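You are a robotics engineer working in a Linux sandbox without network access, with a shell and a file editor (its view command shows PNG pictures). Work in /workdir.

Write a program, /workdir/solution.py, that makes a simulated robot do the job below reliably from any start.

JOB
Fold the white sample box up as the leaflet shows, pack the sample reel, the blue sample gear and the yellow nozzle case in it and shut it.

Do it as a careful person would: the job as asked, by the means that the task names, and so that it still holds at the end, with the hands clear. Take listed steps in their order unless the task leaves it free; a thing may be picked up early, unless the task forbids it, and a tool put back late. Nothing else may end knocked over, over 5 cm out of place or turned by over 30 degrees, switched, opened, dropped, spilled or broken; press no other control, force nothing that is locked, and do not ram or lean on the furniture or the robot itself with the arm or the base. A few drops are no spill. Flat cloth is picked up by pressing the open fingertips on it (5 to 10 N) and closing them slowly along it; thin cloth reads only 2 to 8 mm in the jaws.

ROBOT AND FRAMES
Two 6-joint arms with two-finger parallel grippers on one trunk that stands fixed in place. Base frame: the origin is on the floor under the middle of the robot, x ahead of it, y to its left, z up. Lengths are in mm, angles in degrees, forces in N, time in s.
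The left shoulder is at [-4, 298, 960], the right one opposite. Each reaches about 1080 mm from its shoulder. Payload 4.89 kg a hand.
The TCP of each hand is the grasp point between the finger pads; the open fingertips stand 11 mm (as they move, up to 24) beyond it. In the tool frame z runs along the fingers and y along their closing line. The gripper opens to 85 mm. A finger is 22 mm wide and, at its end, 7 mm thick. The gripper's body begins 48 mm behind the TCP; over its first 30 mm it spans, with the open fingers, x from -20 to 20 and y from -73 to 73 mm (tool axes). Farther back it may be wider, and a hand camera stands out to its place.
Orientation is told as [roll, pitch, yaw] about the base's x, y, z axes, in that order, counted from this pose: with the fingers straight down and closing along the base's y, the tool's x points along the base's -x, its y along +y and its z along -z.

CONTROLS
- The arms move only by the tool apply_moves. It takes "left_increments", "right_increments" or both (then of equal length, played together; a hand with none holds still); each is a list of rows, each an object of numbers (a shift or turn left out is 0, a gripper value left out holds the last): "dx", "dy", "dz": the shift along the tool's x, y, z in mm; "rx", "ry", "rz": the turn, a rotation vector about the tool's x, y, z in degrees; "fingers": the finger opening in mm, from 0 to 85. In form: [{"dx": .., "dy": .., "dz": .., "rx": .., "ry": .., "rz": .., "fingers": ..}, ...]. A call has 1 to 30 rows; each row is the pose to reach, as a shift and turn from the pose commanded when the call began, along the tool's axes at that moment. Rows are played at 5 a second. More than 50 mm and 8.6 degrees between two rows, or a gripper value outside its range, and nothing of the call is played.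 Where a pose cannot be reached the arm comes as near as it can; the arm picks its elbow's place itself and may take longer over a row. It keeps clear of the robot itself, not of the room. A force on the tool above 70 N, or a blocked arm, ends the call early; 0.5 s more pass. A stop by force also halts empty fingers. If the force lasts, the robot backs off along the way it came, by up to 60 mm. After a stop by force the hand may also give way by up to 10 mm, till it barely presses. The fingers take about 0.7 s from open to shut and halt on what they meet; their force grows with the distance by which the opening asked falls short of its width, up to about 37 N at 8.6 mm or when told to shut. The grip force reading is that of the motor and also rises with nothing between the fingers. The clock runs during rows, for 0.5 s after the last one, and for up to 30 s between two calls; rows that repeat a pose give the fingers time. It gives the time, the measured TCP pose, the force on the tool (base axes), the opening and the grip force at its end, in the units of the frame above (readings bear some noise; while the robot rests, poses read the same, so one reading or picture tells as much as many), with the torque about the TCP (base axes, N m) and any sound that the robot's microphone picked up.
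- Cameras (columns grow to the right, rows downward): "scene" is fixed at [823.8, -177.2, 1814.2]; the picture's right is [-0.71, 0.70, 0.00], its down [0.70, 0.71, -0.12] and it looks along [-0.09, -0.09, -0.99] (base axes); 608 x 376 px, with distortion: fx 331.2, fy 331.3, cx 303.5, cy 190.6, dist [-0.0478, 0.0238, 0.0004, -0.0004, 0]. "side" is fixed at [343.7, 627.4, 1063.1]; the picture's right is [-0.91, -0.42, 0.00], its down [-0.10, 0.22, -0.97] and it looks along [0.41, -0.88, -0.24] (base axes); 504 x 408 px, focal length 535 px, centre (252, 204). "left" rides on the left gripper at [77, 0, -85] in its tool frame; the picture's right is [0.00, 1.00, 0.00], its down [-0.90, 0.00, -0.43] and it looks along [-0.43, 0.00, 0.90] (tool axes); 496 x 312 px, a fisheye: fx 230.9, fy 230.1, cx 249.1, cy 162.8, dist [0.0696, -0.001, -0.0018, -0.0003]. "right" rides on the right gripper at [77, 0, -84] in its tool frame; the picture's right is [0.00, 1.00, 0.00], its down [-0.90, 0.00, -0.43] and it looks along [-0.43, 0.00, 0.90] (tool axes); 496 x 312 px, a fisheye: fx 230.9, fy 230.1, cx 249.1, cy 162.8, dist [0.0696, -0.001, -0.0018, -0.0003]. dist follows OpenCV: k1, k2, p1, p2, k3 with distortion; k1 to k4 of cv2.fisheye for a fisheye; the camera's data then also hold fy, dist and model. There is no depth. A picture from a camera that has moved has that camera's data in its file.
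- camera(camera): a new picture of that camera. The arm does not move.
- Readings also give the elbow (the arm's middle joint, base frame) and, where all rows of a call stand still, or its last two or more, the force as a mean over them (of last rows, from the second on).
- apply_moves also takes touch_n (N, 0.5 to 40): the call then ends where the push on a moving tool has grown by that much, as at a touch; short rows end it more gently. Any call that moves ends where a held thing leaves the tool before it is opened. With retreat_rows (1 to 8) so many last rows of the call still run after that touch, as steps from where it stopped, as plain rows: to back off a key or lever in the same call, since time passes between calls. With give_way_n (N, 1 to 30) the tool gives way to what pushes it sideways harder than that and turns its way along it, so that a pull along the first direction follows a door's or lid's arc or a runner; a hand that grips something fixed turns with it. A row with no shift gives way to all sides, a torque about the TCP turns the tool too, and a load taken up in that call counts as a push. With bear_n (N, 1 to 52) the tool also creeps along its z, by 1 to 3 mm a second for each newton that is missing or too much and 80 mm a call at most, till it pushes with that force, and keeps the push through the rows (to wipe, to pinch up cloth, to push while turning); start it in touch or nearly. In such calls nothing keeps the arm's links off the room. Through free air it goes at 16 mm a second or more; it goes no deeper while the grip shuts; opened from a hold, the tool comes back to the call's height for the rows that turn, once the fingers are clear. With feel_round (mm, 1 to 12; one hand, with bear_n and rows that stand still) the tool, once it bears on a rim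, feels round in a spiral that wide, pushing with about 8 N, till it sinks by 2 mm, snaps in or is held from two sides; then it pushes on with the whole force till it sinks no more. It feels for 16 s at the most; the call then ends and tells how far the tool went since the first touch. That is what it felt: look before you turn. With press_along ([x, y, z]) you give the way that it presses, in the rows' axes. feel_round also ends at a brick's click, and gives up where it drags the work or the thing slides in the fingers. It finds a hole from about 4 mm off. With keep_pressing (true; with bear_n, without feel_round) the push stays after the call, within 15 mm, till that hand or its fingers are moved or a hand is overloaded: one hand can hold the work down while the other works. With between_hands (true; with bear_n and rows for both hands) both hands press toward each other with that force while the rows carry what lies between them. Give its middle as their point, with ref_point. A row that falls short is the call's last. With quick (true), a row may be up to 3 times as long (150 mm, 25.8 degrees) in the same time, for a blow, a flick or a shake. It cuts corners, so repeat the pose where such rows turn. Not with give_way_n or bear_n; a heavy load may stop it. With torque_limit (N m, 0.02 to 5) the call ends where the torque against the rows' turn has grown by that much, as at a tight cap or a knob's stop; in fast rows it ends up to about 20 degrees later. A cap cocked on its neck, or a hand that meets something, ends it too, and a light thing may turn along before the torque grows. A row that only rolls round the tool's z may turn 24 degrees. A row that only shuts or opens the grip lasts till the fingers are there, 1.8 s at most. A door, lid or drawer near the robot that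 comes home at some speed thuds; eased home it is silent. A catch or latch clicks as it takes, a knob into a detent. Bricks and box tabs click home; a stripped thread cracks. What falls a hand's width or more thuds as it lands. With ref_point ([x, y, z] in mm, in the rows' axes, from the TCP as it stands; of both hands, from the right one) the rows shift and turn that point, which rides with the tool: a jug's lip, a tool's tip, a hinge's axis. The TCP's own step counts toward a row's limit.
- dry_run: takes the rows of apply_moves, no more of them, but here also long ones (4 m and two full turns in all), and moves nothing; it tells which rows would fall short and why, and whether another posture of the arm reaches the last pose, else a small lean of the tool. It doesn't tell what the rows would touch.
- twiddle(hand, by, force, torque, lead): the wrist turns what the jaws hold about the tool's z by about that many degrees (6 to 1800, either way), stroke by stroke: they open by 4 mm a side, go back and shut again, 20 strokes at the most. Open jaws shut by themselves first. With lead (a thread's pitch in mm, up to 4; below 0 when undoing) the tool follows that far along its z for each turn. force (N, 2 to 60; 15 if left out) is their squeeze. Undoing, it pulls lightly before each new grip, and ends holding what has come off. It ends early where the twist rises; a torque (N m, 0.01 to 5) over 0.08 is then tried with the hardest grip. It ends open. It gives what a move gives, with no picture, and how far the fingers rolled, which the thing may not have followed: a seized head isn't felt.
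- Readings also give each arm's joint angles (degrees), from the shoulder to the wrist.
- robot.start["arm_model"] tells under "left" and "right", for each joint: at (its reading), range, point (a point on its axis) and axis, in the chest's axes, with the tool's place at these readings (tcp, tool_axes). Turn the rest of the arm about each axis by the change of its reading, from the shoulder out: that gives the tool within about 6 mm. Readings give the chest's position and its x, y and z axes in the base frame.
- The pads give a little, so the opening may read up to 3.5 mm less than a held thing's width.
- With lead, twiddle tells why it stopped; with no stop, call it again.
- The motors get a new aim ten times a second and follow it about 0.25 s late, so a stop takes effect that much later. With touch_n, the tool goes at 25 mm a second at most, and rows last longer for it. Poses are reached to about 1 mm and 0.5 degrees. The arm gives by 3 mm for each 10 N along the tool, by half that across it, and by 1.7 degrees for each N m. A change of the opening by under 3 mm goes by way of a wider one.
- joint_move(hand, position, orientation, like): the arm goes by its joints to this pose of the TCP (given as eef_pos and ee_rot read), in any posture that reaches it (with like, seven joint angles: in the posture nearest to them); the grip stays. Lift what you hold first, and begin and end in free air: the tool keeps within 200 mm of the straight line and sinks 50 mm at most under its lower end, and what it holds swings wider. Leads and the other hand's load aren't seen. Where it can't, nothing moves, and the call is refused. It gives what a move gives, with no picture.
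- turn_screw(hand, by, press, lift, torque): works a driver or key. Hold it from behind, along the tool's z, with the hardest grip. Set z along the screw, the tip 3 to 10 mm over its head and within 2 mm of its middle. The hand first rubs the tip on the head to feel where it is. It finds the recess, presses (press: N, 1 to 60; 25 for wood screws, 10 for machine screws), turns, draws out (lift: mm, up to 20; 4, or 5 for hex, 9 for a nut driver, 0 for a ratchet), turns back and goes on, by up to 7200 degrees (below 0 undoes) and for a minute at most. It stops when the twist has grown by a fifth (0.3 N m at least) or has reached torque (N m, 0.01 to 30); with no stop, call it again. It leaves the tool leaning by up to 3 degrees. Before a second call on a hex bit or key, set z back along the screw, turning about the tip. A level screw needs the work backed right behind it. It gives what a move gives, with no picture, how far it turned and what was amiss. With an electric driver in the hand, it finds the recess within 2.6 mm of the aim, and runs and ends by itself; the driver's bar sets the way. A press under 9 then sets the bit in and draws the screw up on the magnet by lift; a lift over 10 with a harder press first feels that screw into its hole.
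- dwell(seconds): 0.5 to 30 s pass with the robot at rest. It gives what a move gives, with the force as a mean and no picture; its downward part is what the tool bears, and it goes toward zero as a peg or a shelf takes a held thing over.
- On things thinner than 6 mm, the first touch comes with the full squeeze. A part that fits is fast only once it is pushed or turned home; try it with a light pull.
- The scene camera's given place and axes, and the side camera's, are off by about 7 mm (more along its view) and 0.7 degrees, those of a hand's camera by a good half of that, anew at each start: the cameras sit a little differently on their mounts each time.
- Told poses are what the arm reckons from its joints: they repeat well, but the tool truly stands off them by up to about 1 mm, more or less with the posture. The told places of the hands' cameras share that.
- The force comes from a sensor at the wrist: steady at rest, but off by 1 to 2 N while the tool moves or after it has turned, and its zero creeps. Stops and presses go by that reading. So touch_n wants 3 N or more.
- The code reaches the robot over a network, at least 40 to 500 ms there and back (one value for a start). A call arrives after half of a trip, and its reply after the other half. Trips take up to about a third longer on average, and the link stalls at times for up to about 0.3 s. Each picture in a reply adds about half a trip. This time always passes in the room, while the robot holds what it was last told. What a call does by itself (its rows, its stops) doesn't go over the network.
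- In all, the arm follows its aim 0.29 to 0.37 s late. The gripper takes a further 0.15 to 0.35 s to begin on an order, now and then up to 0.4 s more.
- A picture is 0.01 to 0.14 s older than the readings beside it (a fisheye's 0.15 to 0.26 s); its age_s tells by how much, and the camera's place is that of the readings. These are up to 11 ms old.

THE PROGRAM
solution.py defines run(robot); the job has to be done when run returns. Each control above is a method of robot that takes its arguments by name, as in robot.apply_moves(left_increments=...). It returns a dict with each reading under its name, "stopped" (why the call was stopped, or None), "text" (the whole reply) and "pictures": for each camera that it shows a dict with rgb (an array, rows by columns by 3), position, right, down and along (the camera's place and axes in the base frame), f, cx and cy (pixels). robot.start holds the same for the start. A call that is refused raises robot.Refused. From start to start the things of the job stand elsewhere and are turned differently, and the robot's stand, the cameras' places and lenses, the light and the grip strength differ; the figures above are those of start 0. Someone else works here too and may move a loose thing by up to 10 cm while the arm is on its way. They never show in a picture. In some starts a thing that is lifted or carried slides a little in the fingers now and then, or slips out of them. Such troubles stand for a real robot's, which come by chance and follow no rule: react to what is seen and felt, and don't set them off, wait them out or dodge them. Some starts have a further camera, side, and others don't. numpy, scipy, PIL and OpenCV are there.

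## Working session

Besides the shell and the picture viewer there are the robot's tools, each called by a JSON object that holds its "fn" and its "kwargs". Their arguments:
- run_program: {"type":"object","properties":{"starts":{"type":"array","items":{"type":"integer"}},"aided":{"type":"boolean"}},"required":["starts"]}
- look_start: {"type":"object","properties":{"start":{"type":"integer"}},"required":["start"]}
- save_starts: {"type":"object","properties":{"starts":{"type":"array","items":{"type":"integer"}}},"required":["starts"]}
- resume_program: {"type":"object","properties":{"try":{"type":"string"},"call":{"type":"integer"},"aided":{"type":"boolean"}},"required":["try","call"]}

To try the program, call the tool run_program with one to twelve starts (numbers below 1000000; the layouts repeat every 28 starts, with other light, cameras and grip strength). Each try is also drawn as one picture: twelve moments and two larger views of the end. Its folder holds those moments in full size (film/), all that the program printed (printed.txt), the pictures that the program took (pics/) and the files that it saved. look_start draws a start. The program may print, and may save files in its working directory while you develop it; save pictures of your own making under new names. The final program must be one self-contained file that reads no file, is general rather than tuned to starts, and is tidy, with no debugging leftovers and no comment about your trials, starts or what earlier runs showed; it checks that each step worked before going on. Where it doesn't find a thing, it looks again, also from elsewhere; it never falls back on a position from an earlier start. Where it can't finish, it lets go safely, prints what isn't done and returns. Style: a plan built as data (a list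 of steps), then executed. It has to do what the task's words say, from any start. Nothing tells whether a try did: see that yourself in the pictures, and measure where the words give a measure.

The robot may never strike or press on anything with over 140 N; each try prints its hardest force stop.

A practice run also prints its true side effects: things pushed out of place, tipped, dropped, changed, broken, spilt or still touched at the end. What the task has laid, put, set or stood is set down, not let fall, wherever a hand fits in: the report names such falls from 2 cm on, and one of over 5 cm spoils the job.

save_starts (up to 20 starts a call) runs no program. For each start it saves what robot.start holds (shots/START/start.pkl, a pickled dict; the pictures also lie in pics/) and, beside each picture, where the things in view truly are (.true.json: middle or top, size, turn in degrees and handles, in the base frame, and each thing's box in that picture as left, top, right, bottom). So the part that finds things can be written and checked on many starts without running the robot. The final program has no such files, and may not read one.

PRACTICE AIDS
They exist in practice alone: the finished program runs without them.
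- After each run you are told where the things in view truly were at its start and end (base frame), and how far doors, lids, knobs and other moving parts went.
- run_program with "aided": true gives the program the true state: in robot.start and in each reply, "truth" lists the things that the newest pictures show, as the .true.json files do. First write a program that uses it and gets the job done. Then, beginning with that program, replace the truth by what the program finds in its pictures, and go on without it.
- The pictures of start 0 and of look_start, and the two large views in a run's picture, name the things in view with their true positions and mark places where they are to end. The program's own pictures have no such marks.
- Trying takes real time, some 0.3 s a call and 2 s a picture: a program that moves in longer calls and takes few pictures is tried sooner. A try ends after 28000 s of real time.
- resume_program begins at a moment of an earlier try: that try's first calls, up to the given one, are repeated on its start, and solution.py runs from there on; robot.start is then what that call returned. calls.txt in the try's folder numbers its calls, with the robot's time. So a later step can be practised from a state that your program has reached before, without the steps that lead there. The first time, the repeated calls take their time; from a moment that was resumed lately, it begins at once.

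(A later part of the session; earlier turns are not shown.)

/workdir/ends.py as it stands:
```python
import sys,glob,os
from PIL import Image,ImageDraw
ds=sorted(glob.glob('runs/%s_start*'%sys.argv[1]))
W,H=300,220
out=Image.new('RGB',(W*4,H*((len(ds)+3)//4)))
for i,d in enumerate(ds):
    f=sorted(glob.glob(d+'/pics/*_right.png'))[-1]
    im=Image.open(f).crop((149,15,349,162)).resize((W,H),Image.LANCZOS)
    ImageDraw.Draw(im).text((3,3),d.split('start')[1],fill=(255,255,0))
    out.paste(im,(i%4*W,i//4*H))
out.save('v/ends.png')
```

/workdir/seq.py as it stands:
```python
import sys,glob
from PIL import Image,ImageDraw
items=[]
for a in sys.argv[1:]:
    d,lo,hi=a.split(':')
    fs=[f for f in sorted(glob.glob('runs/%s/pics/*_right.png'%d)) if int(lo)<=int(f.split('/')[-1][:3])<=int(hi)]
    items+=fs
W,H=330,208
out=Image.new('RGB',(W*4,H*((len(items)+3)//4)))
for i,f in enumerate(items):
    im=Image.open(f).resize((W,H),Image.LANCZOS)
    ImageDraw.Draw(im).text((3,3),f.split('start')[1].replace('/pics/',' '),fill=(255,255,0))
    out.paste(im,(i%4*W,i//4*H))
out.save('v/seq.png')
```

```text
truly, at the start (base frame, mm): white sample box middle [579.0, 38.0, 741.0], turned 7.0 degrees; sample reel middle [651.0, -262.0, 749.0], turned 148.0 degrees; white sample box inside top [579.0, 40.0, 742.0], turned 7.0 degrees; blue sample gear middle [535.0, -207.0, 748.0], turned 54.0 degrees; yellow nozzle case middle [645.0, -387.0, 748.0], turned 154.0 degrees; white sample box right back ear middle [675.0, 146.0, 741.0], turned to 0.0 degrees (shut 90.0, open 0.0); white sample box back wall middle [568.0, 134.0, 741.0], turned to -0.0 degrees (shut 90.0, open 0.0); white sample box right side middle [686.0, 51.0, 741.0], turned to -0.0 degrees (shut 90.0,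 open 0.0); white sample box right lid wing middle [654.0, 241.0, 741.0], turned to 0.0 degrees (shut 90.0, open 0.0); white sample box lid middle [557.0, 226.0, 741.0], turned to 0.0 degrees (shut 90.0, open 0.0); white sample box right front ear middle [697.0, -45.0, 741.0], turned to -0.0 degrees (shut 90.0, open 0.0); white sample box left back ear middle [462.0, 121.0, 741.0], turned to 0.0 degrees (shut 90.0, open 0.0); white sample box front wall middle [590.0, -57.0, 741.0], turned to -0.0 degrees (shut 90.0, open 0.0); white sample box left side middle [472.0, 26.0, 741.0], turned to -0.0 degrees (shut 90.0, open 0.0); white sample box lid flap middle [547.0, 314.0, 741.0], turned to 0.0 degrees (shut 90.0, open 0.0); white sample box left lid wing middle [460.0, 218.0, 741.0], turned to 0.0 degrees (shut 90.0, open 0.0)
truly, at the end (base frame, mm): white sample box middle [505.0, 73.0, 741.0], turned -1.0 degrees; sample reel middle [493.0, 46.0, 751.0], turned 97.0 degrees; white sample box inside top [505.0, 74.0, 742.0], turned -1.0 degrees; blue sample gear middle [494.0, 102.0, 750.0], turned -177.0 degrees; yellow nozzle case middle [548.0, 74.0, 750.0], turned 179.0 degrees; white sample box wall top middle [504.0, 5.0, 794.0], turned to 86.1 degrees (shut 90.0, open 0.0); white sample box front wall middle [504.0, 3.0, 768.0], turned to 89.5 degrees (shut 90.0, open 0.0); white sample box inner wall middle [504.0, 8.0, 768.0], turned to 93.1 degrees (shut 90.0, open 0.0); white sample box lid flap middle [504.0, 11.0, 772.0], turned to 88.2 degrees (shut 90.0, open 0.0); white sample box right front ear middle [556.0, 4.0, 768.0], turned to 89.6 degrees (shut 90.0, open 0.0); white sample box left front ear middle [452.0, 6.0, 767.0], turned to 89.6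 degrees (shut 90.0, open 0.0); white sample box lid middle [506.0, 78.0, 794.0], turned to 91.7 degrees (shut 90.0, open 0.0); white sample box right lid wing middle [581.0, 73.0, 774.0], turned to 94.2 degrees (shut 90.0, open 0.0); white sample box left lid wing middle [429.0, 76.0, 774.0], turned to 94.3 degrees (shut 90.0, open 0.0); white sample box right side middle [587.0, 71.0, 768.0], turned to 89.2 degrees (shut 90.0, open 0.0); white sample box left side middle [424.0, 74.0, 768.0], turned to 89.7 degrees (shut 90.0, open 0.0)
truly, parts that move: white sample box right back ear turns from 90 (shut) to 0 (open) degrees: 0 at the start, -27.7 to 166.5 on the way, 89.5 at the end; white sample box back wall turns from 90 (shut) to 0 (open) degrees: -0 at the start, -2.7 to 90.5 on the way, 88.3 at the end; white sample box right side turns from 90 (shut) to 0 (open) degrees: -0 at the start, -0 to 149.8 on the way, 89.2 at the end; white sample box right lid wing turns from 90 (shut) to 0 (open) degrees: 0 at the start, 0 to 157.8 on the way, 94.2 at the end; white sample box lid turns from 90 (shut) to 0 (open) degrees: 0 at the start, -1.2 to 91.7 on the way, 91.7 at the end; white sample box right front ear turns from 90 (shut) to 0 (open) degrees: -0 at the start, -27.7 to 163.3 on the way, 89.6 at the end; white sample box left back ear turns from 90 (shut) to 0 (open) degrees: 0 at the start, -27.7 to 168 on the way, 89.5 at the end; white sample box front wall turns from 90 (shut) to 0 (open) degrees: -0 at the start, -0.2 to 90.5 on the way, 89.5 at the end
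The box is folded, packed and shut.

start 132: the program ran to its end; ended at 1005 s after 465 calls; force stops 0; side effects: none; picture: runs/057_start132/film.png
truly, at the start (base frame, mm): white sample box middle [751.0, -145.0, 741.0], turned -39.0 degrees; sample reel middle [948.0, -385.0, 749.0], turned 8.0 degrees; white sample box inside top [751.0, -144.0, 742.0], turned -39.0 degrees; blue sample gear middle [853.0, -378.0, 748.0], turned 173.0 degrees; yellow nozzle case middle [773.0, -437.0, 748.0], turned -34.0 degrees; white sample box left side middle [667.0, -77.0, 741.0], turned to -0.0 degrees (shut 90.0, open 0.0); white sample box left back ear middle [728.0, -3.0, 741.0], turned to 0.0 degrees (shut 90.0, open 0.0); white sample box left front ear middle [607.0, -152.0, 741.0], turned to -0.0 degrees (shut 90.0, open 0.0); white sample box left lid wing middle [796.0, 66.0, 741.0], turned to 0.0 degrees (shut 90.0, open 0.0); white sample box back wall middle [812.0, -70.0, 741.0], turned to -0.0 degrees (shut 90.0, open 0.0); white sample box inner wall middle [654.0, -264.0, 741.0], turned to -0.0 degrees (shut 90.0, open 0.0); white sample box front wall middle [690.0, -219.0, 741.0], turned to -0.0 degrees (shut 90.0, open 0.0)
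truly, at the end (base frame, mm): white sample box middle [715.0, 72.0, 741.0], turned 0.0 degrees; sample reel middle [703.0, 44.0, 751.0], turned -51.0 degrees; white sample box inside top [715.0, 74.0, 742.0], turned 0.0 degrees; blue sample gear middle [703.0, 101.0, 750.0], turned -64.0 degrees; yellow nozzle case middle [757.0, 75.0, 750.0], turned 1.0 degrees; white sample box wall top middle [716.0, 5.0, 794.0], turned to 85.4 degrees (shut 90.0, open 0.0); white sample box front wall middle [716.0, 3.0, 768.0], turned to 89.5 degrees (shut 90.0, open 0.0); white sample box inner wall middle [716.0, 8.0, 768.0], turned to 93.8 degrees (shut 90.0, open 0.0); white sample box lid flap middle [716.0, 10.0, 771.0], turned to 89.5 degrees (shut 90.0, open 0.0); white sample box left front ear middle [664.0, 5.0, 767.0], turned to 89.6 degrees (shut 90.0, open 0.0); white sample box right front ear middle [768.0, 5.0, 768.0], turned to 89.6 degrees (shut 90.0, open 0.0); white sample box lid middle [715.0, 76.0, 794.0], turned to 90.6 degrees (shut 90.0, open 0.0); white sample box left lid wing middle [639.0, 72.0, 773.0], turned to 94.3 degrees (shut 90.0, open 0.0); white sample box left side middle [634.0, 72.0, 768.0], turned to 89.7 degrees (shut 90.0, open 0.0); white sample box right lid wing middle [791.0, 73.0, 773.0], turned to 94.4 degrees (shut 90.0, open 0.0); white sample box right side middle [797.0, 73.0, 768.0], turned to 89.2 degrees (shut 90.0, open 0.0)
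truly, parts that move: white sample box left side turns from 90 (shut) to 0 (open) degrees: -0 at the start, -0 to 149.7 on the way, 89.7 at the end; white sample box left back ear turns from 90 (shut) to 0 (open) degrees: 0 at the start, -27.7 to 170.7 on the way, 89.6 at the end; white sample box left front ear turns from 90 (shut) to 0 (open) degrees: -0 at the start, -27.7 to 164.1 on the way, 89.6 at the end; white sample box left lid wing turns from 90 (shut) to 0 (open) degrees: 0 at the start, 0 to 158.1 on the way, 94.3 at the end; white sample box back wall turns from 90 (shut) to 0 (open) degrees: -0 at the start, -2.6 to 90.5 on the way, 89.7 at the end; white sample box inner wall turns from 90 (shut) to 0 (open) degrees: -0 at the start, -0 to 138.2 on the way, 93.8 at the end; white sample box front wall turns from 90 (shut) to 0 (open) degrees: -0 at the start, -0.2 to 90.5 on the way, 89.5 at the end; white sample box right front ear turns from 90 (shut) to 0 (open) degrees: -0 at the start, -27.7 to 163.7 on the way, 89.6 at the end
Could not pack the gear: the gear is not squarely in the fingers
The box is folded, packed and shut.

start 133: the program ran to its end; ended at 932 s after 439 calls; force stops 0; side effects: none; picture: runs/057_start133/film.png
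truly, at the start (base frame, mm): white sample box middle [801.0, 49.0, 741.0], turned 165.0 degrees; sample reel middle [725.0, -370.0, 749.0], turned -109.0 degrees; white sample box inside top [800.0, 48.0, 742.0], turned 165.0 degrees; blue sample gear middle [637.0, -309.0, 748.0], turned -54.0 degrees; yellow nozzle case middle [626.0, -403.0, 748.0], turned -46.0 degrees; white sample box right side middle [697.0, 76.0, 741.0], turned to -0.0 degrees (shut 90.0, open 0.0); white sample box right front ear middle [721.0, 169.0, 741.0], turned to -0.0 degrees (shut 90.0, open 0.0); white sample box right back ear middle [673.0, -17.0, 741.0], turned to 0.0 degrees (shut 90.0, open 0.0); white sample box right lid wing middle [657.0, -112.0, 741.0], turned to 0.0 degrees (shut 90.0, open 0.0); white sample box front wall middle [825.0, 142.0, 741.0], turned to -0.0 degrees (shut 90.0, open 0.0); white sample box lid flap middle [731.0, -219.0, 741.0], turned to 0.0 degrees (shut 90.0, open 0.0); white sample box back wall middle [776.0, -44.0, 741.0], turned to -0.0 degrees (shut 90.0, open 0.0); white sample box wall top middle [832.0, 170.0, 741.0], turned to -0.0 degrees (shut 90.0, open 0.0); white sample box inner wall middle [840.0, 197.0, 741.0], turned to -0.0 degrees (shut 90.0, open 0.0); white sample box lid middle [753.0, -134.0, 741.0], turned to 0.0 degrees (shut 90.0, open 0.0)
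truly, at the end (base frame, mm): white sample box middle [667.0, 73.0, 741.0], turned -1.0 degrees; sample reel middle [656.0, 48.0, 751.0], turned -159.0 degrees; white sample box inside top [667.0, 74.0, 742.0], turned -1.0 degrees; blue sample gear middle [655.0, 101.0, 750.0], turned 76.0 degrees; yellow nozzle case middle [707.0, 75.0, 750.0], turned 0.0 degrees; white sample box wall top middle [666.0, 6.0, 794.0], turned to 86.8 degrees (shut 90.0, open 0.0); white sample box front wall middle [666.0, 3.0, 768.0], turned to 89.5 degrees (shut 90.0, open 0.0); white sample box inner wall middle [666.0, 9.0, 768.0], turned to 92.4 degrees (shut 90.0, open 0.0); white sample box lid flap middle [666.0, 12.0, 770.0], turned to 87.0 degrees (shut 90.0, open 0.0); white sample box left front ear middle [614.0, 7.0, 767.0], turned to 89.6 degrees (shut 90.0, open 0.0); white sample box right front ear middle [718.0, 5.0, 768.0], turned to 89.6 degrees (shut 90.0, open 0.0); white sample box lid middle [667.0, 79.0, 793.0], turned to 92.8 degrees (shut 90.0, open 0.0); white sample box left lid wing middle [592.0, 77.0, 773.0], turned to 94.7 degrees (shut 90.0, open 0.0); white sample box left side middle [586.0, 75.0, 768.0], turned to 89.9 degrees (shut 90.0, open 0.0); white sample box right lid wing middle [743.0, 74.0, 773.0], turned to 94.9 degrees (shut 90.0, open 0.0); white sample box right side middle [749.0, 72.0, 768.0], turned to 89.5 degrees (shut 90.0, open 0.0)
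truly, parts that move: white sample box right side turns from 90 (shut) to 0 (open) degrees: -0 at the start, -0 to 150 on the way, 89.5 at the end; white sample box right front ear turns from 90 (shut) to 0 (open) degrees: -0 at the start, -27.7 to 164.2 on the way, 89.6 at the end; white sample box right back ear turns from 90 (shut) to 0 (open) degrees: 0 at the start, -27.7 to 165.4 on the way, 89.5 at the end; white sample box right lid wing turns from 90 (shut) to 0 (open) degrees: 0 at the start, 0 to 158.9 on the way, 94.9 at the end; white sample box front wall turns from 90 (shut) to 0 (open) degrees: -0 at the start, -0.2 to 90.5 on the way, 89.5 at the end; white sample box lid flap turns from 90 (shut) to 0 (open) degrees: 0 at the start, 0 to 107.4 on the way, 87 at the end; white sample box back wall turns from 90 (shut) to 0 (open) degrees: -0 at the start, -2.6 to 90.5 on the way, 87.8 at the end; white sample box wall top turns from 90 (shut) to 0 (open) degrees: -0 at the start, -0 to 90.9 on the way, 86.8 at the end
The box is folded, packed and shut.

start 134: the program ran to its end; ended at 921 s after 443 calls; force stops 0; side effects: none; picture: runs/057_start134/film.png
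truly, at the start (base frame, mm): white sample box middle [597.0, -6.0, 741.0], turned -31.0 degrees; sample reel middle [685.0, -415.0, 749.0], turned -56.0 degrees; white sample box inside top [598.0, -5.0, 742.0], turned -31.0 degrees; blue sample gear middle [613.0, -248.0, 748.0], turned 91.0 degrees; yellow nozzle case middle [775.0, -181.0, 748.0], turned 11.0 degrees; white sample box left back ear middle [555.0, 132.0, 741.0], turned to 0.0 degrees (shut 90.0, open 0.0); white sample box left side middle [505.0, 50.0, 741.0], turned to -0.0 degrees (shut 90.0, open 0.0); white sample box back wall middle [647.0, 77.0, 741.0], turned to -0.0 degrees (shut 90.0, open 0.0); white sample box left lid wing middle [613.0, 209.0, 741.0], turned to 0.0 degrees (shut 90.0, open 0.0); white sample box lid middle [695.0, 156.0, 741.0], turned to 0.0 degrees (shut 90.0, open 0.0); white sample box left front ear middle [455.0, -33.0, 741.0], turned to -0.0 degrees (shut 90.0, open 0.0); white sample box front wall middle [547.0, -88.0, 741.0], turned to -0.0 degrees (shut 90.0, open 0.0); white sample box right back ear middle [738.0, 21.0, 741.0], turned to 0.0 degrees (shut 90.0, open 0.0); white sample box lid flap middle [740.0, 231.0, 741.0], turned to 0.0 degrees (shut 90.0, open 0.0); white sample box right side middle [689.0, -61.0, 741.0], turned to -0.0 degrees (shut 90.0, open 0.0); white sample box wall top middle [532.0, -113.0, 741.0], turned to -0.0 degrees (shut 90.0, open 0.0)
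truly, at the end (base frame, mm): white sample box middle [518.0, 74.0, 741.0], turned -1.0 degrees; sample reel middle [505.0, 47.0, 751.0], turned -77.0 degrees; white sample box inside top [518.0, 75.0, 742.0], turned -1.0 degrees; blue sample gear middle [505.0, 103.0, 750.0], turned -139.0 degrees; yellow nozzle case middle [561.0, 77.0, 750.0], turned 0.0 degrees; white sample box wall top middle [517.0, 7.0, 794.0], turned to 90.5 degrees (shut 90.0, open 0.0); white sample box front wall middle [517.0, 4.0, 768.0], turned to 89.5 degrees (shut 90.0, open 0.0); white sample box inner wall middle [517.0, 10.0, 768.0], turned to 88.7 degrees (shut 90.0, open 0.0); white sample box lid flap middle [517.0, 13.0, 770.0], turned to 87.1 degrees (shut 90.0, open 0.0); white sample box left front ear middle [465.0, 8.0, 767.0], turned to 89.6 degrees (shut 90.0, open 0.0); white sample box right front ear middle [569.0, 6.0, 767.0], turned to 89.6 degrees (shut 90.0, open 0.0); white sample box lid middle [518.0, 80.0, 793.0], turned to 92.7 degrees (shut 90.0, open 0.0); white sample box left lid wing middle [442.0, 78.0, 773.0], turned to 94.6 degrees (shut 90.0, open 0.0); white sample box right lid wing middle [594.0, 75.0, 773.0], turned to 95.7 degrees (shut 90.0, open 0.0); white sample box left side middle [437.0, 75.0, 768.0], turned to 90.0 degrees (shut 90.0, open 0.0); white sample box right side middle [599.0, 73.0, 768.0], turned to 89.9 degrees (shut 90.0, open 0.0)
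truly, parts that move: white sample box left back ear turns from 90 (shut) to 0 (open) degrees: 0 at the start, -28.9 to 167.7 on the way, 89.5 at the end; white sample box left side turns from 90 (shut) to 0 (open) degrees: -0 at the start, -0 to 150.4 on the way, 90 at the end; white sample box back wall turns from 90 (shut) to 0 (open) degrees: -0 at the start, -2.7 to 90.5 on the way, 87.8 at the end; white sample box left lid wing turns from 90 (shut) to 0 (open) degrees: 0 at the start, 0 to 158.5 on the way, 94.6 at the end; white sample box lid turns from 90 (shut) to 0 (open) degrees: 0 at the start, -1.1 to 92.7 on the way, 92.7 at the end; white sample box left front ear turns from 90 (shut) to 0 (open) degrees: -0 at the start, -29 to 164.7 on the way, 89.6 at the end; white sample box front wall turns from 90 (shut) to 0 (open) degrees: -0 at the start, -0 to 90.5 on the way, 89.5 at the end; white sample box right back ear turns from 90 (shut) to 0 (open) degrees: 0 at the start, -29.3 to 166.5 on the way, 89.5 at the end
The box is folded, packed and shut.

start 135: the program ran to its end; ended at 1071 s after 442 calls; force stops 0; side effects: none; picture: runs/057_start135/film.png
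truly, at the start (base frame, mm): white sample box middle [676.0, -134.0, 741.0], turned 18.0 degrees; sample reel middle [598.0, -359.0, 749.0], turned -122.0 degrees; white sample box inside top [676.0, -133.0, 742.0], turned 18.0 degrees; blue sample gear middle [439.0, -247.0, 748.0], turned 81.0 degrees; yellow nozzle case middle [530.0, -455.0, 748.0], turned -135.0 degrees; white sample box left lid wing middle [525.0, 20.0, 741.0], turned to 0.0 degrees (shut 90.0, open 0.0); white sample box lid middle [619.0, 46.0, 741.0], turned to 0.0 degrees (shut 90.0, open 0.0); white sample box left back ear middle [545.0, -75.0, 741.0], turned to 0.0 degrees (shut 90.0, open 0.0); white sample box back wall middle [647.0, -42.0, 741.0], turned to -0.0 degrees (shut 90.0, open 0.0); white sample box lid flap middle [592.0, 131.0, 741.0], turned to 0.0 degrees (shut 90.0, open 0.0); white sample box right lid wing middle [711.0, 79.0, 741.0], turned to 0.0 degrees (shut 90.0, open 0.0); white sample box left side middle [573.0, -166.0, 741.0], turned to -0.0 degrees (shut 90.0, open 0.0); white sample box right back ear middle [749.0, -10.0, 741.0], turned to 0.0 degrees (shut 90.0, open 0.0); white sample box right side middle [779.0, -101.0, 741.0], turned to -0.0 degrees (shut 90.0, open 0.0); white sample box left front ear middle [603.0, -258.0, 741.0], turned to -0.0 degrees (shut 90.0, open 0.0); white sample box front wall middle [705.0, -225.0, 741.0], turned to -0.0 degrees (shut 90.0, open 0.0)
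truly, at the end (base frame, mm): white sample box middle [511.0, 76.0, 741.0], turned -1.0 degrees; sample reel middle [497.0, 48.0, 751.0], turned -163.0 degrees; white sample box inside top [511.0, 77.0, 742.0], turned -1.0 degrees; blue sample gear middle [500.0, 104.0, 750.0], turned -130.0 degrees; yellow nozzle case middle [555.0, 78.0, 750.0], turned -1.0 degrees; white sample box wall top middle [509.0, 8.0, 794.0], turned to 84.9 degrees (shut 90.0, open 0.0); white sample box front wall middle [509.0, 6.0, 768.0], turned to 89.5 degrees (shut 90.0, open 0.0); white sample box inner wall middle [509.0, 11.0, 768.0], turned to 94.3 degrees (shut 90.0, open 0.0); white sample box lid flap middle [509.0, 14.0, 771.0], turned to 89.5 degrees (shut 90.0, open 0.0); white sample box right front ear middle [561.0, 7.0, 768.0], turned to 89.6 degrees (shut 90.0, open 0.0); white sample box left front ear middle [457.0, 10.0, 767.0], turned to 89.6 degrees (shut 90.0, open 0.0); white sample box lid middle [511.0, 80.0, 794.0], turned to 90.7 degrees (shut 90.0, open 0.0); white sample box left lid wing middle [435.0, 78.0, 773.0], turned to 94.4 degrees (shut 90.0, open 0.0); white sample box right lid wing middle [586.0, 74.0, 773.0], turned to 94.5 degrees (shut 90.0, open 0.0); white sample box left side middle [430.0, 78.0, 768.0], turned to 89.9 degrees (shut 90.0, open 0.0); white sample box right side middle [592.0, 74.0, 768.0], turned to 89.2 degrees (shut 90.0, open 0.0)
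truly, parts that move: white sample box left lid wing turns from 90 (shut) to 0 (open) degrees: 0 at the start, 0 to 158.1 on the way, 94.4 at the end; white sample box lid turns from 90 (shut) to 0 (open) degrees: 0 at the start, -1.1 to 90.7 on the way, 90.7 at the end; white sample box left back ear turns from 90 (shut) to 0 (open) degrees: 0 at the start, -27.7 to 167.7 on the way, 89.6 at the end; white sample box back wall turns from 90 (shut) to 0 (open) degrees: -0 at the start, -2.7 to 90.5 on the way, 89.5 at the end; white sample box lid flap turns from 90 (shut) to 0 (open) degrees: 0 at the start, 0 to 106.8 on the way, 89.5 at the end; white sample box right lid wing turns from 90 (shut) to 0 (open) degrees: 0 at the start, 0 to 158.2 on the way, 94.5 at the end; white sample box left side turns from 90 (shut) to 0 (open) degrees: -0 at the start, -0 to 149.4 on the way, 89.9 at the end; white sample box right back ear turns from 90 (shut) to 0 (open) degrees: 0 at the start, -27.7 to 166 on the way, 89.6 at the end
The box is folded, packed and shut.

start 136: the program ran to its end; ended at 1066 s after 439 calls; force stops 0; side effects: none; picture: runs/057_start136/film.png
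truly, at the start (base frame, mm): white sample box middle [794.0, -13.0, 741.0], turned -27.0 degrees; sample reel middle [845.0, -372.0, 749.0], turned -20.0 degrees; white sample box inside top [794.0, -12.0, 742.0], turned -27.0 degrees; blue sample gear middle [810.0, -244.0, 748.0], turned 142.0 degrees; yellow nozzle case middle [751.0, -412.0, 748.0], turned 83.0 degrees; white sample box left side middle [697.0, 35.0, 741.0], turned to -0.0 degrees (shut 90.0, open 0.0); white sample box left back ear middle [741.0, 120.0, 741.0], turned to 0.0 degrees (shut 90.0, open 0.0); white sample box left front ear middle [654.0, -51.0, 741.0], turned to -0.0 degrees (shut 90.0, open 0.0); white sample box back wall middle [837.0, 73.0, 741.0], turned to -0.0 degrees (shut 90.0, open 0.0); white sample box left lid wing middle [792.0, 202.0, 741.0], turned to 0.0 degrees (shut 90.0, open 0.0); white sample box front wall middle [750.0, -99.0, 741.0], turned to -0.0 degrees (shut 90.0, open 0.0); white sample box wall top middle [737.0, -125.0, 741.0], turned to -0.0 degrees (shut 90.0, open 0.0); white sample box inner wall middle [725.0, -151.0, 741.0], turned to -0.0 degrees (shut 90.0, open 0.0); white sample box lid middle [878.0, 155.0, 741.0], turned to 0.0 degrees (shut 90.0, open 0.0); white sample box right side middle [890.0, -62.0, 741.0], turned to -0.0 degrees (shut 90.0, open 0.0); white sample box right back ear middle [932.0, 24.0, 741.0], turned to 0.0 degrees (shut 90.0, open 0.0)
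truly, at the end (base frame, mm): white sample box middle [717.0, 76.0, 741.0], turned -1.0 degrees; sample reel middle [704.0, 50.0, 751.0], turned -81.0 degrees; white sample box inside top [717.0, 78.0, 742.0], turned -1.0 degrees; blue sample gear middle [705.0, 106.0, 750.0], turned -98.0 degrees; yellow nozzle case middle [758.0, 79.0, 750.0], turned 180.0 degrees; white sample box wall top middle [716.0, 9.0, 794.0], turned to 86.7 degrees (shut 90.0, open 0.0); white sample box front wall middle [716.0, 7.0, 768.0], turned to 89.5 degrees (shut 90.0, open 0.0); white sample box inner wall middle [716.0, 12.0, 768.0], turned to 92.5 degrees (shut 90.0, open 0.0); white sample box lid flap middle [716.0, 14.0, 771.0], turned to 89.5 degrees (shut 90.0, open 0.0); white sample box left front ear middle [664.0, 10.0, 767.0], turned to 89.6 degrees (shut 90.0, open 0.0); white sample box right front ear middle [768.0, 8.0, 768.0], turned to 89.6 degrees (shut 90.0, open 0.0); white sample box lid middle [717.0, 80.0, 794.0], turned to 90.7 degrees (shut 90.0, open 0.0); white sample box left lid wing middle [641.0, 78.0, 773.0], turned to 94.6 degrees (shut 90.0, open 0.0); white sample box right lid wing middle [793.0, 75.0, 773.0], turned to 95.0 degrees (shut 90.0, open 0.0); white sample box left side middle [636.0, 78.0, 768.0], turned to 89.6 degrees (shut 90.0, open 0.0); white sample box right side middle [798.0, 75.0, 768.0], turned to 89.2 degrees (shut 90.0, open 0.0)
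truly, parts that move: white sample box left side turns from 90 (shut) to 0 (open) degrees: -0 at the start, -0 to 149.8 on the way, 89.6 at the end; white sample box left back ear turns from 90 (shut) to 0 (open) degrees: 0 at the start, -27.7 to 167.2 on the way, 89.6 at the end; white sample box left front ear turns from 90 (shut) to 0 (open) degrees: -0 at the start, -27.7 to 165.3 on the way, 89.6 at the end; white sample box back wall turns from 90 (shut) to 0 (open) degrees: -0 at the start, -2.6 to 90.5 on the way, 89.8 at the end; white sample box left lid wing turns from 90 (shut) to 0 (open) degrees: 0 at the start, 0 to 158.4 on the way, 94.6 at the end; white sample box front wall turns from 90 (shut) to 0 (open) degrees: -0 at the start, -0.2 to 90.5 on the way, 89.5 at the end; white sample box wall top turns from 90 (shut) to 0 (open) degrees: -0 at the start, -0 to 89.2 on the way, 86.7 at the end; white sample box inner wall turns from 90 (shut) to 0 (open) degrees: -0 at the start, -0 to 140.5 on the way, 92.5 at the end
The box is folded, packed and shut.

start 137: the program ran to its end; ended at 969 s after 433 calls; force stops 0; side effects: none; picture: runs/057_start137/film.png
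truly, at the start (base frame, mm): white sample box middle [565.0, -65.0, 741.0], turned 1.0 degrees; sample reel middle [756.0, -215.0, 749.0], turned 164.0 degrees; white sample box inside top [565.0, -64.0, 742.0], turned 1.0 degrees; blue sample gear middle [714.0, -330.0, 748.0], turned 165.0 degrees; yellow nozzle case middle [643.0, -399.0, 748.0], turned -61.0 degrees; white sample box lid middle [562.0, 124.0, 741.0], turned to 0.0 degrees (shut 90.0, open 0.0); white sample box back wall middle [564.0, 31.0, 741.0], turned to -0.0 degrees (shut 90.0, open 0.0); white sample box left lid wing middle [464.0, 125.0, 741.0], turned to 0.0 degrees (shut 90.0, open 0.0); white sample box right lid wing middle [660.0, 129.0, 741.0], turned to 0.0 degrees (shut 90.0, open 0.0); white sample box left back ear middle [457.0, 28.0, 741.0], turned to 0.0 degrees (shut 90.0, open 0.0); white sample box lid flap middle [561.0, 212.0, 741.0], turned to 0.0 degrees (shut 90.0, open 0.0); white sample box right back ear middle [671.0, 32.0, 741.0], turned to 0.0 degrees (shut 90.0, open 0.0); white sample box left side middle [458.0, -67.0, 741.0], turned to -0.0 degrees (shut 90.0, open 0.0); white sample box right side middle [673.0, -63.0, 741.0], turned to -0.0 degrees (shut 90.0, open 0.0); white sample box front wall middle [567.0, -161.0, 741.0], turned to -0.0 degrees (shut 90.0, open 0.0); white sample box inner wall middle [568.0, -219.0, 741.0], turned to -0.0 degrees (shut 90.0, open 0.0)
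truly, at the end (base frame, mm): white sample box middle [507.0, 76.0, 741.0], turned -2.0 degrees; sample reel middle [494.0, 49.0, 751.0], turned 102.0 degrees; white sample box inside top [507.0, 78.0, 742.0], turned -2.0 degrees; blue sample gear middle [496.0, 108.0, 750.0], turned -67.0 degrees; yellow nozzle case middle [549.0, 78.0, 750.0], turned -2.0 degrees; white sample box wall top middle [504.0, 9.0, 794.0], turned to 91.3 degrees (shut 90.0, open 0.0); white sample box front wall middle [504.0, 7.0, 768.0], turned to 89.5 degrees (shut 90.0, open 0.0); white sample box inner wall middle [504.0, 12.0, 768.0], turned to 87.9 degrees (shut 90.0, open 0.0); white sample box lid flap middle [504.0, 15.0, 771.0], turned to 87.4 degrees (shut 90.0, open 0.0); white sample box right front ear middle [556.0, 7.0, 768.0], turned to 89.6 degrees (shut 90.0, open 0.0); white sample box left front ear middle [452.0, 11.0, 767.0], turned to 89.6 degrees (shut 90.0, open 0.0); white sample box lid middle [507.0, 82.0, 794.0], turned to 92.5 degrees (shut 90.0, open 0.0); white sample box right lid wing middle [583.0, 76.0, 773.0], turned to 94.2 degrees (shut 90.0, open 0.0); white sample box left lid wing middle [431.0, 81.0, 773.0], turned to 93.8 degrees (shut 90.0, open 0.0); white sample box right side middle [588.0, 73.0, 768.0], turned to 89.5 degrees (shut 90.0, open 0.0); white sample box left side middle [426.0, 79.0, 768.0], turned to 89.6 degrees (shut 90.0, open 0.0)
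truly, parts that move: white sample box lid turns from 90 (shut) to 0 (open) degrees: 0 at the start, -1.1 to 92.5 on the way, 92.5 at the end; white sample box back wall turns from 90 (shut) to 0 (open) degrees: -0 at the start, -2 to 90.5 on the way, 87.7 at the end; white sample box left lid wing turns from 90 (shut) to 0 (open) degrees: 0 at the start, 0 to 157.2 on the way, 93.8 at the end; white sample box right lid wing turns from 90 (shut) to 0 (open) degrees: 0 at the start, 0 to 157.8 on the way, 94.2 at the end; white sample box left back ear turns from 90 (shut) to 0 (open) degrees: 0 at the start, -27.7 to 167.3 on the way, 89.5 at the end; white sample box lid flap turns from 90 (shut) to 0 (open) degrees: 0 at the start, 0 to 105.7 on the way, 87.4 at the end; white sample box right back ear turns from 90 (shut) to 0 (open) degrees: 0 at the start, -27.7 to 166.9 on the way, 89.5 at the end; white sample box left side turns from 90 (shut) to 0 (open) degrees: -0 at the start, -0 to 149 on the way, 89.6 at the end
The box is folded, packed and shut.
```

```bash
cd /workdir; python3 ends.py 057; python3 -c "
from PIL import Image
Image.open('v/ends.png').resize((800,440)).save('v/ends.png')"; ls runs/057_start127/pics | grep right.png | tail -20 | tr '\n' ' '; echo; ls runs/057_start132/pics | grep right.png | tail -14 | tr '\n' ' '; python3 seq.py 057_start127:420:500 057_start132:430:475
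```

```text
293_right.png 384_right.png 387_right.png 401_right.png 404_right.png 407_right.png 419_right.png 439_right.png 442_right.png 464_right.png 467_right.png 470_right.png 484_right.png 487_right.png 490_right.png 502_right.png 515_right.png 518_right.png 550_right.png 553_right.png 
402_right.png 405_right.png 408_right.png 427_right.png 430_right.png 433_right.png 447_right.png 450_right.png 453_right.png 464_right.png 478_right.png 481_right.png 512_right.png 516_right.png 
```

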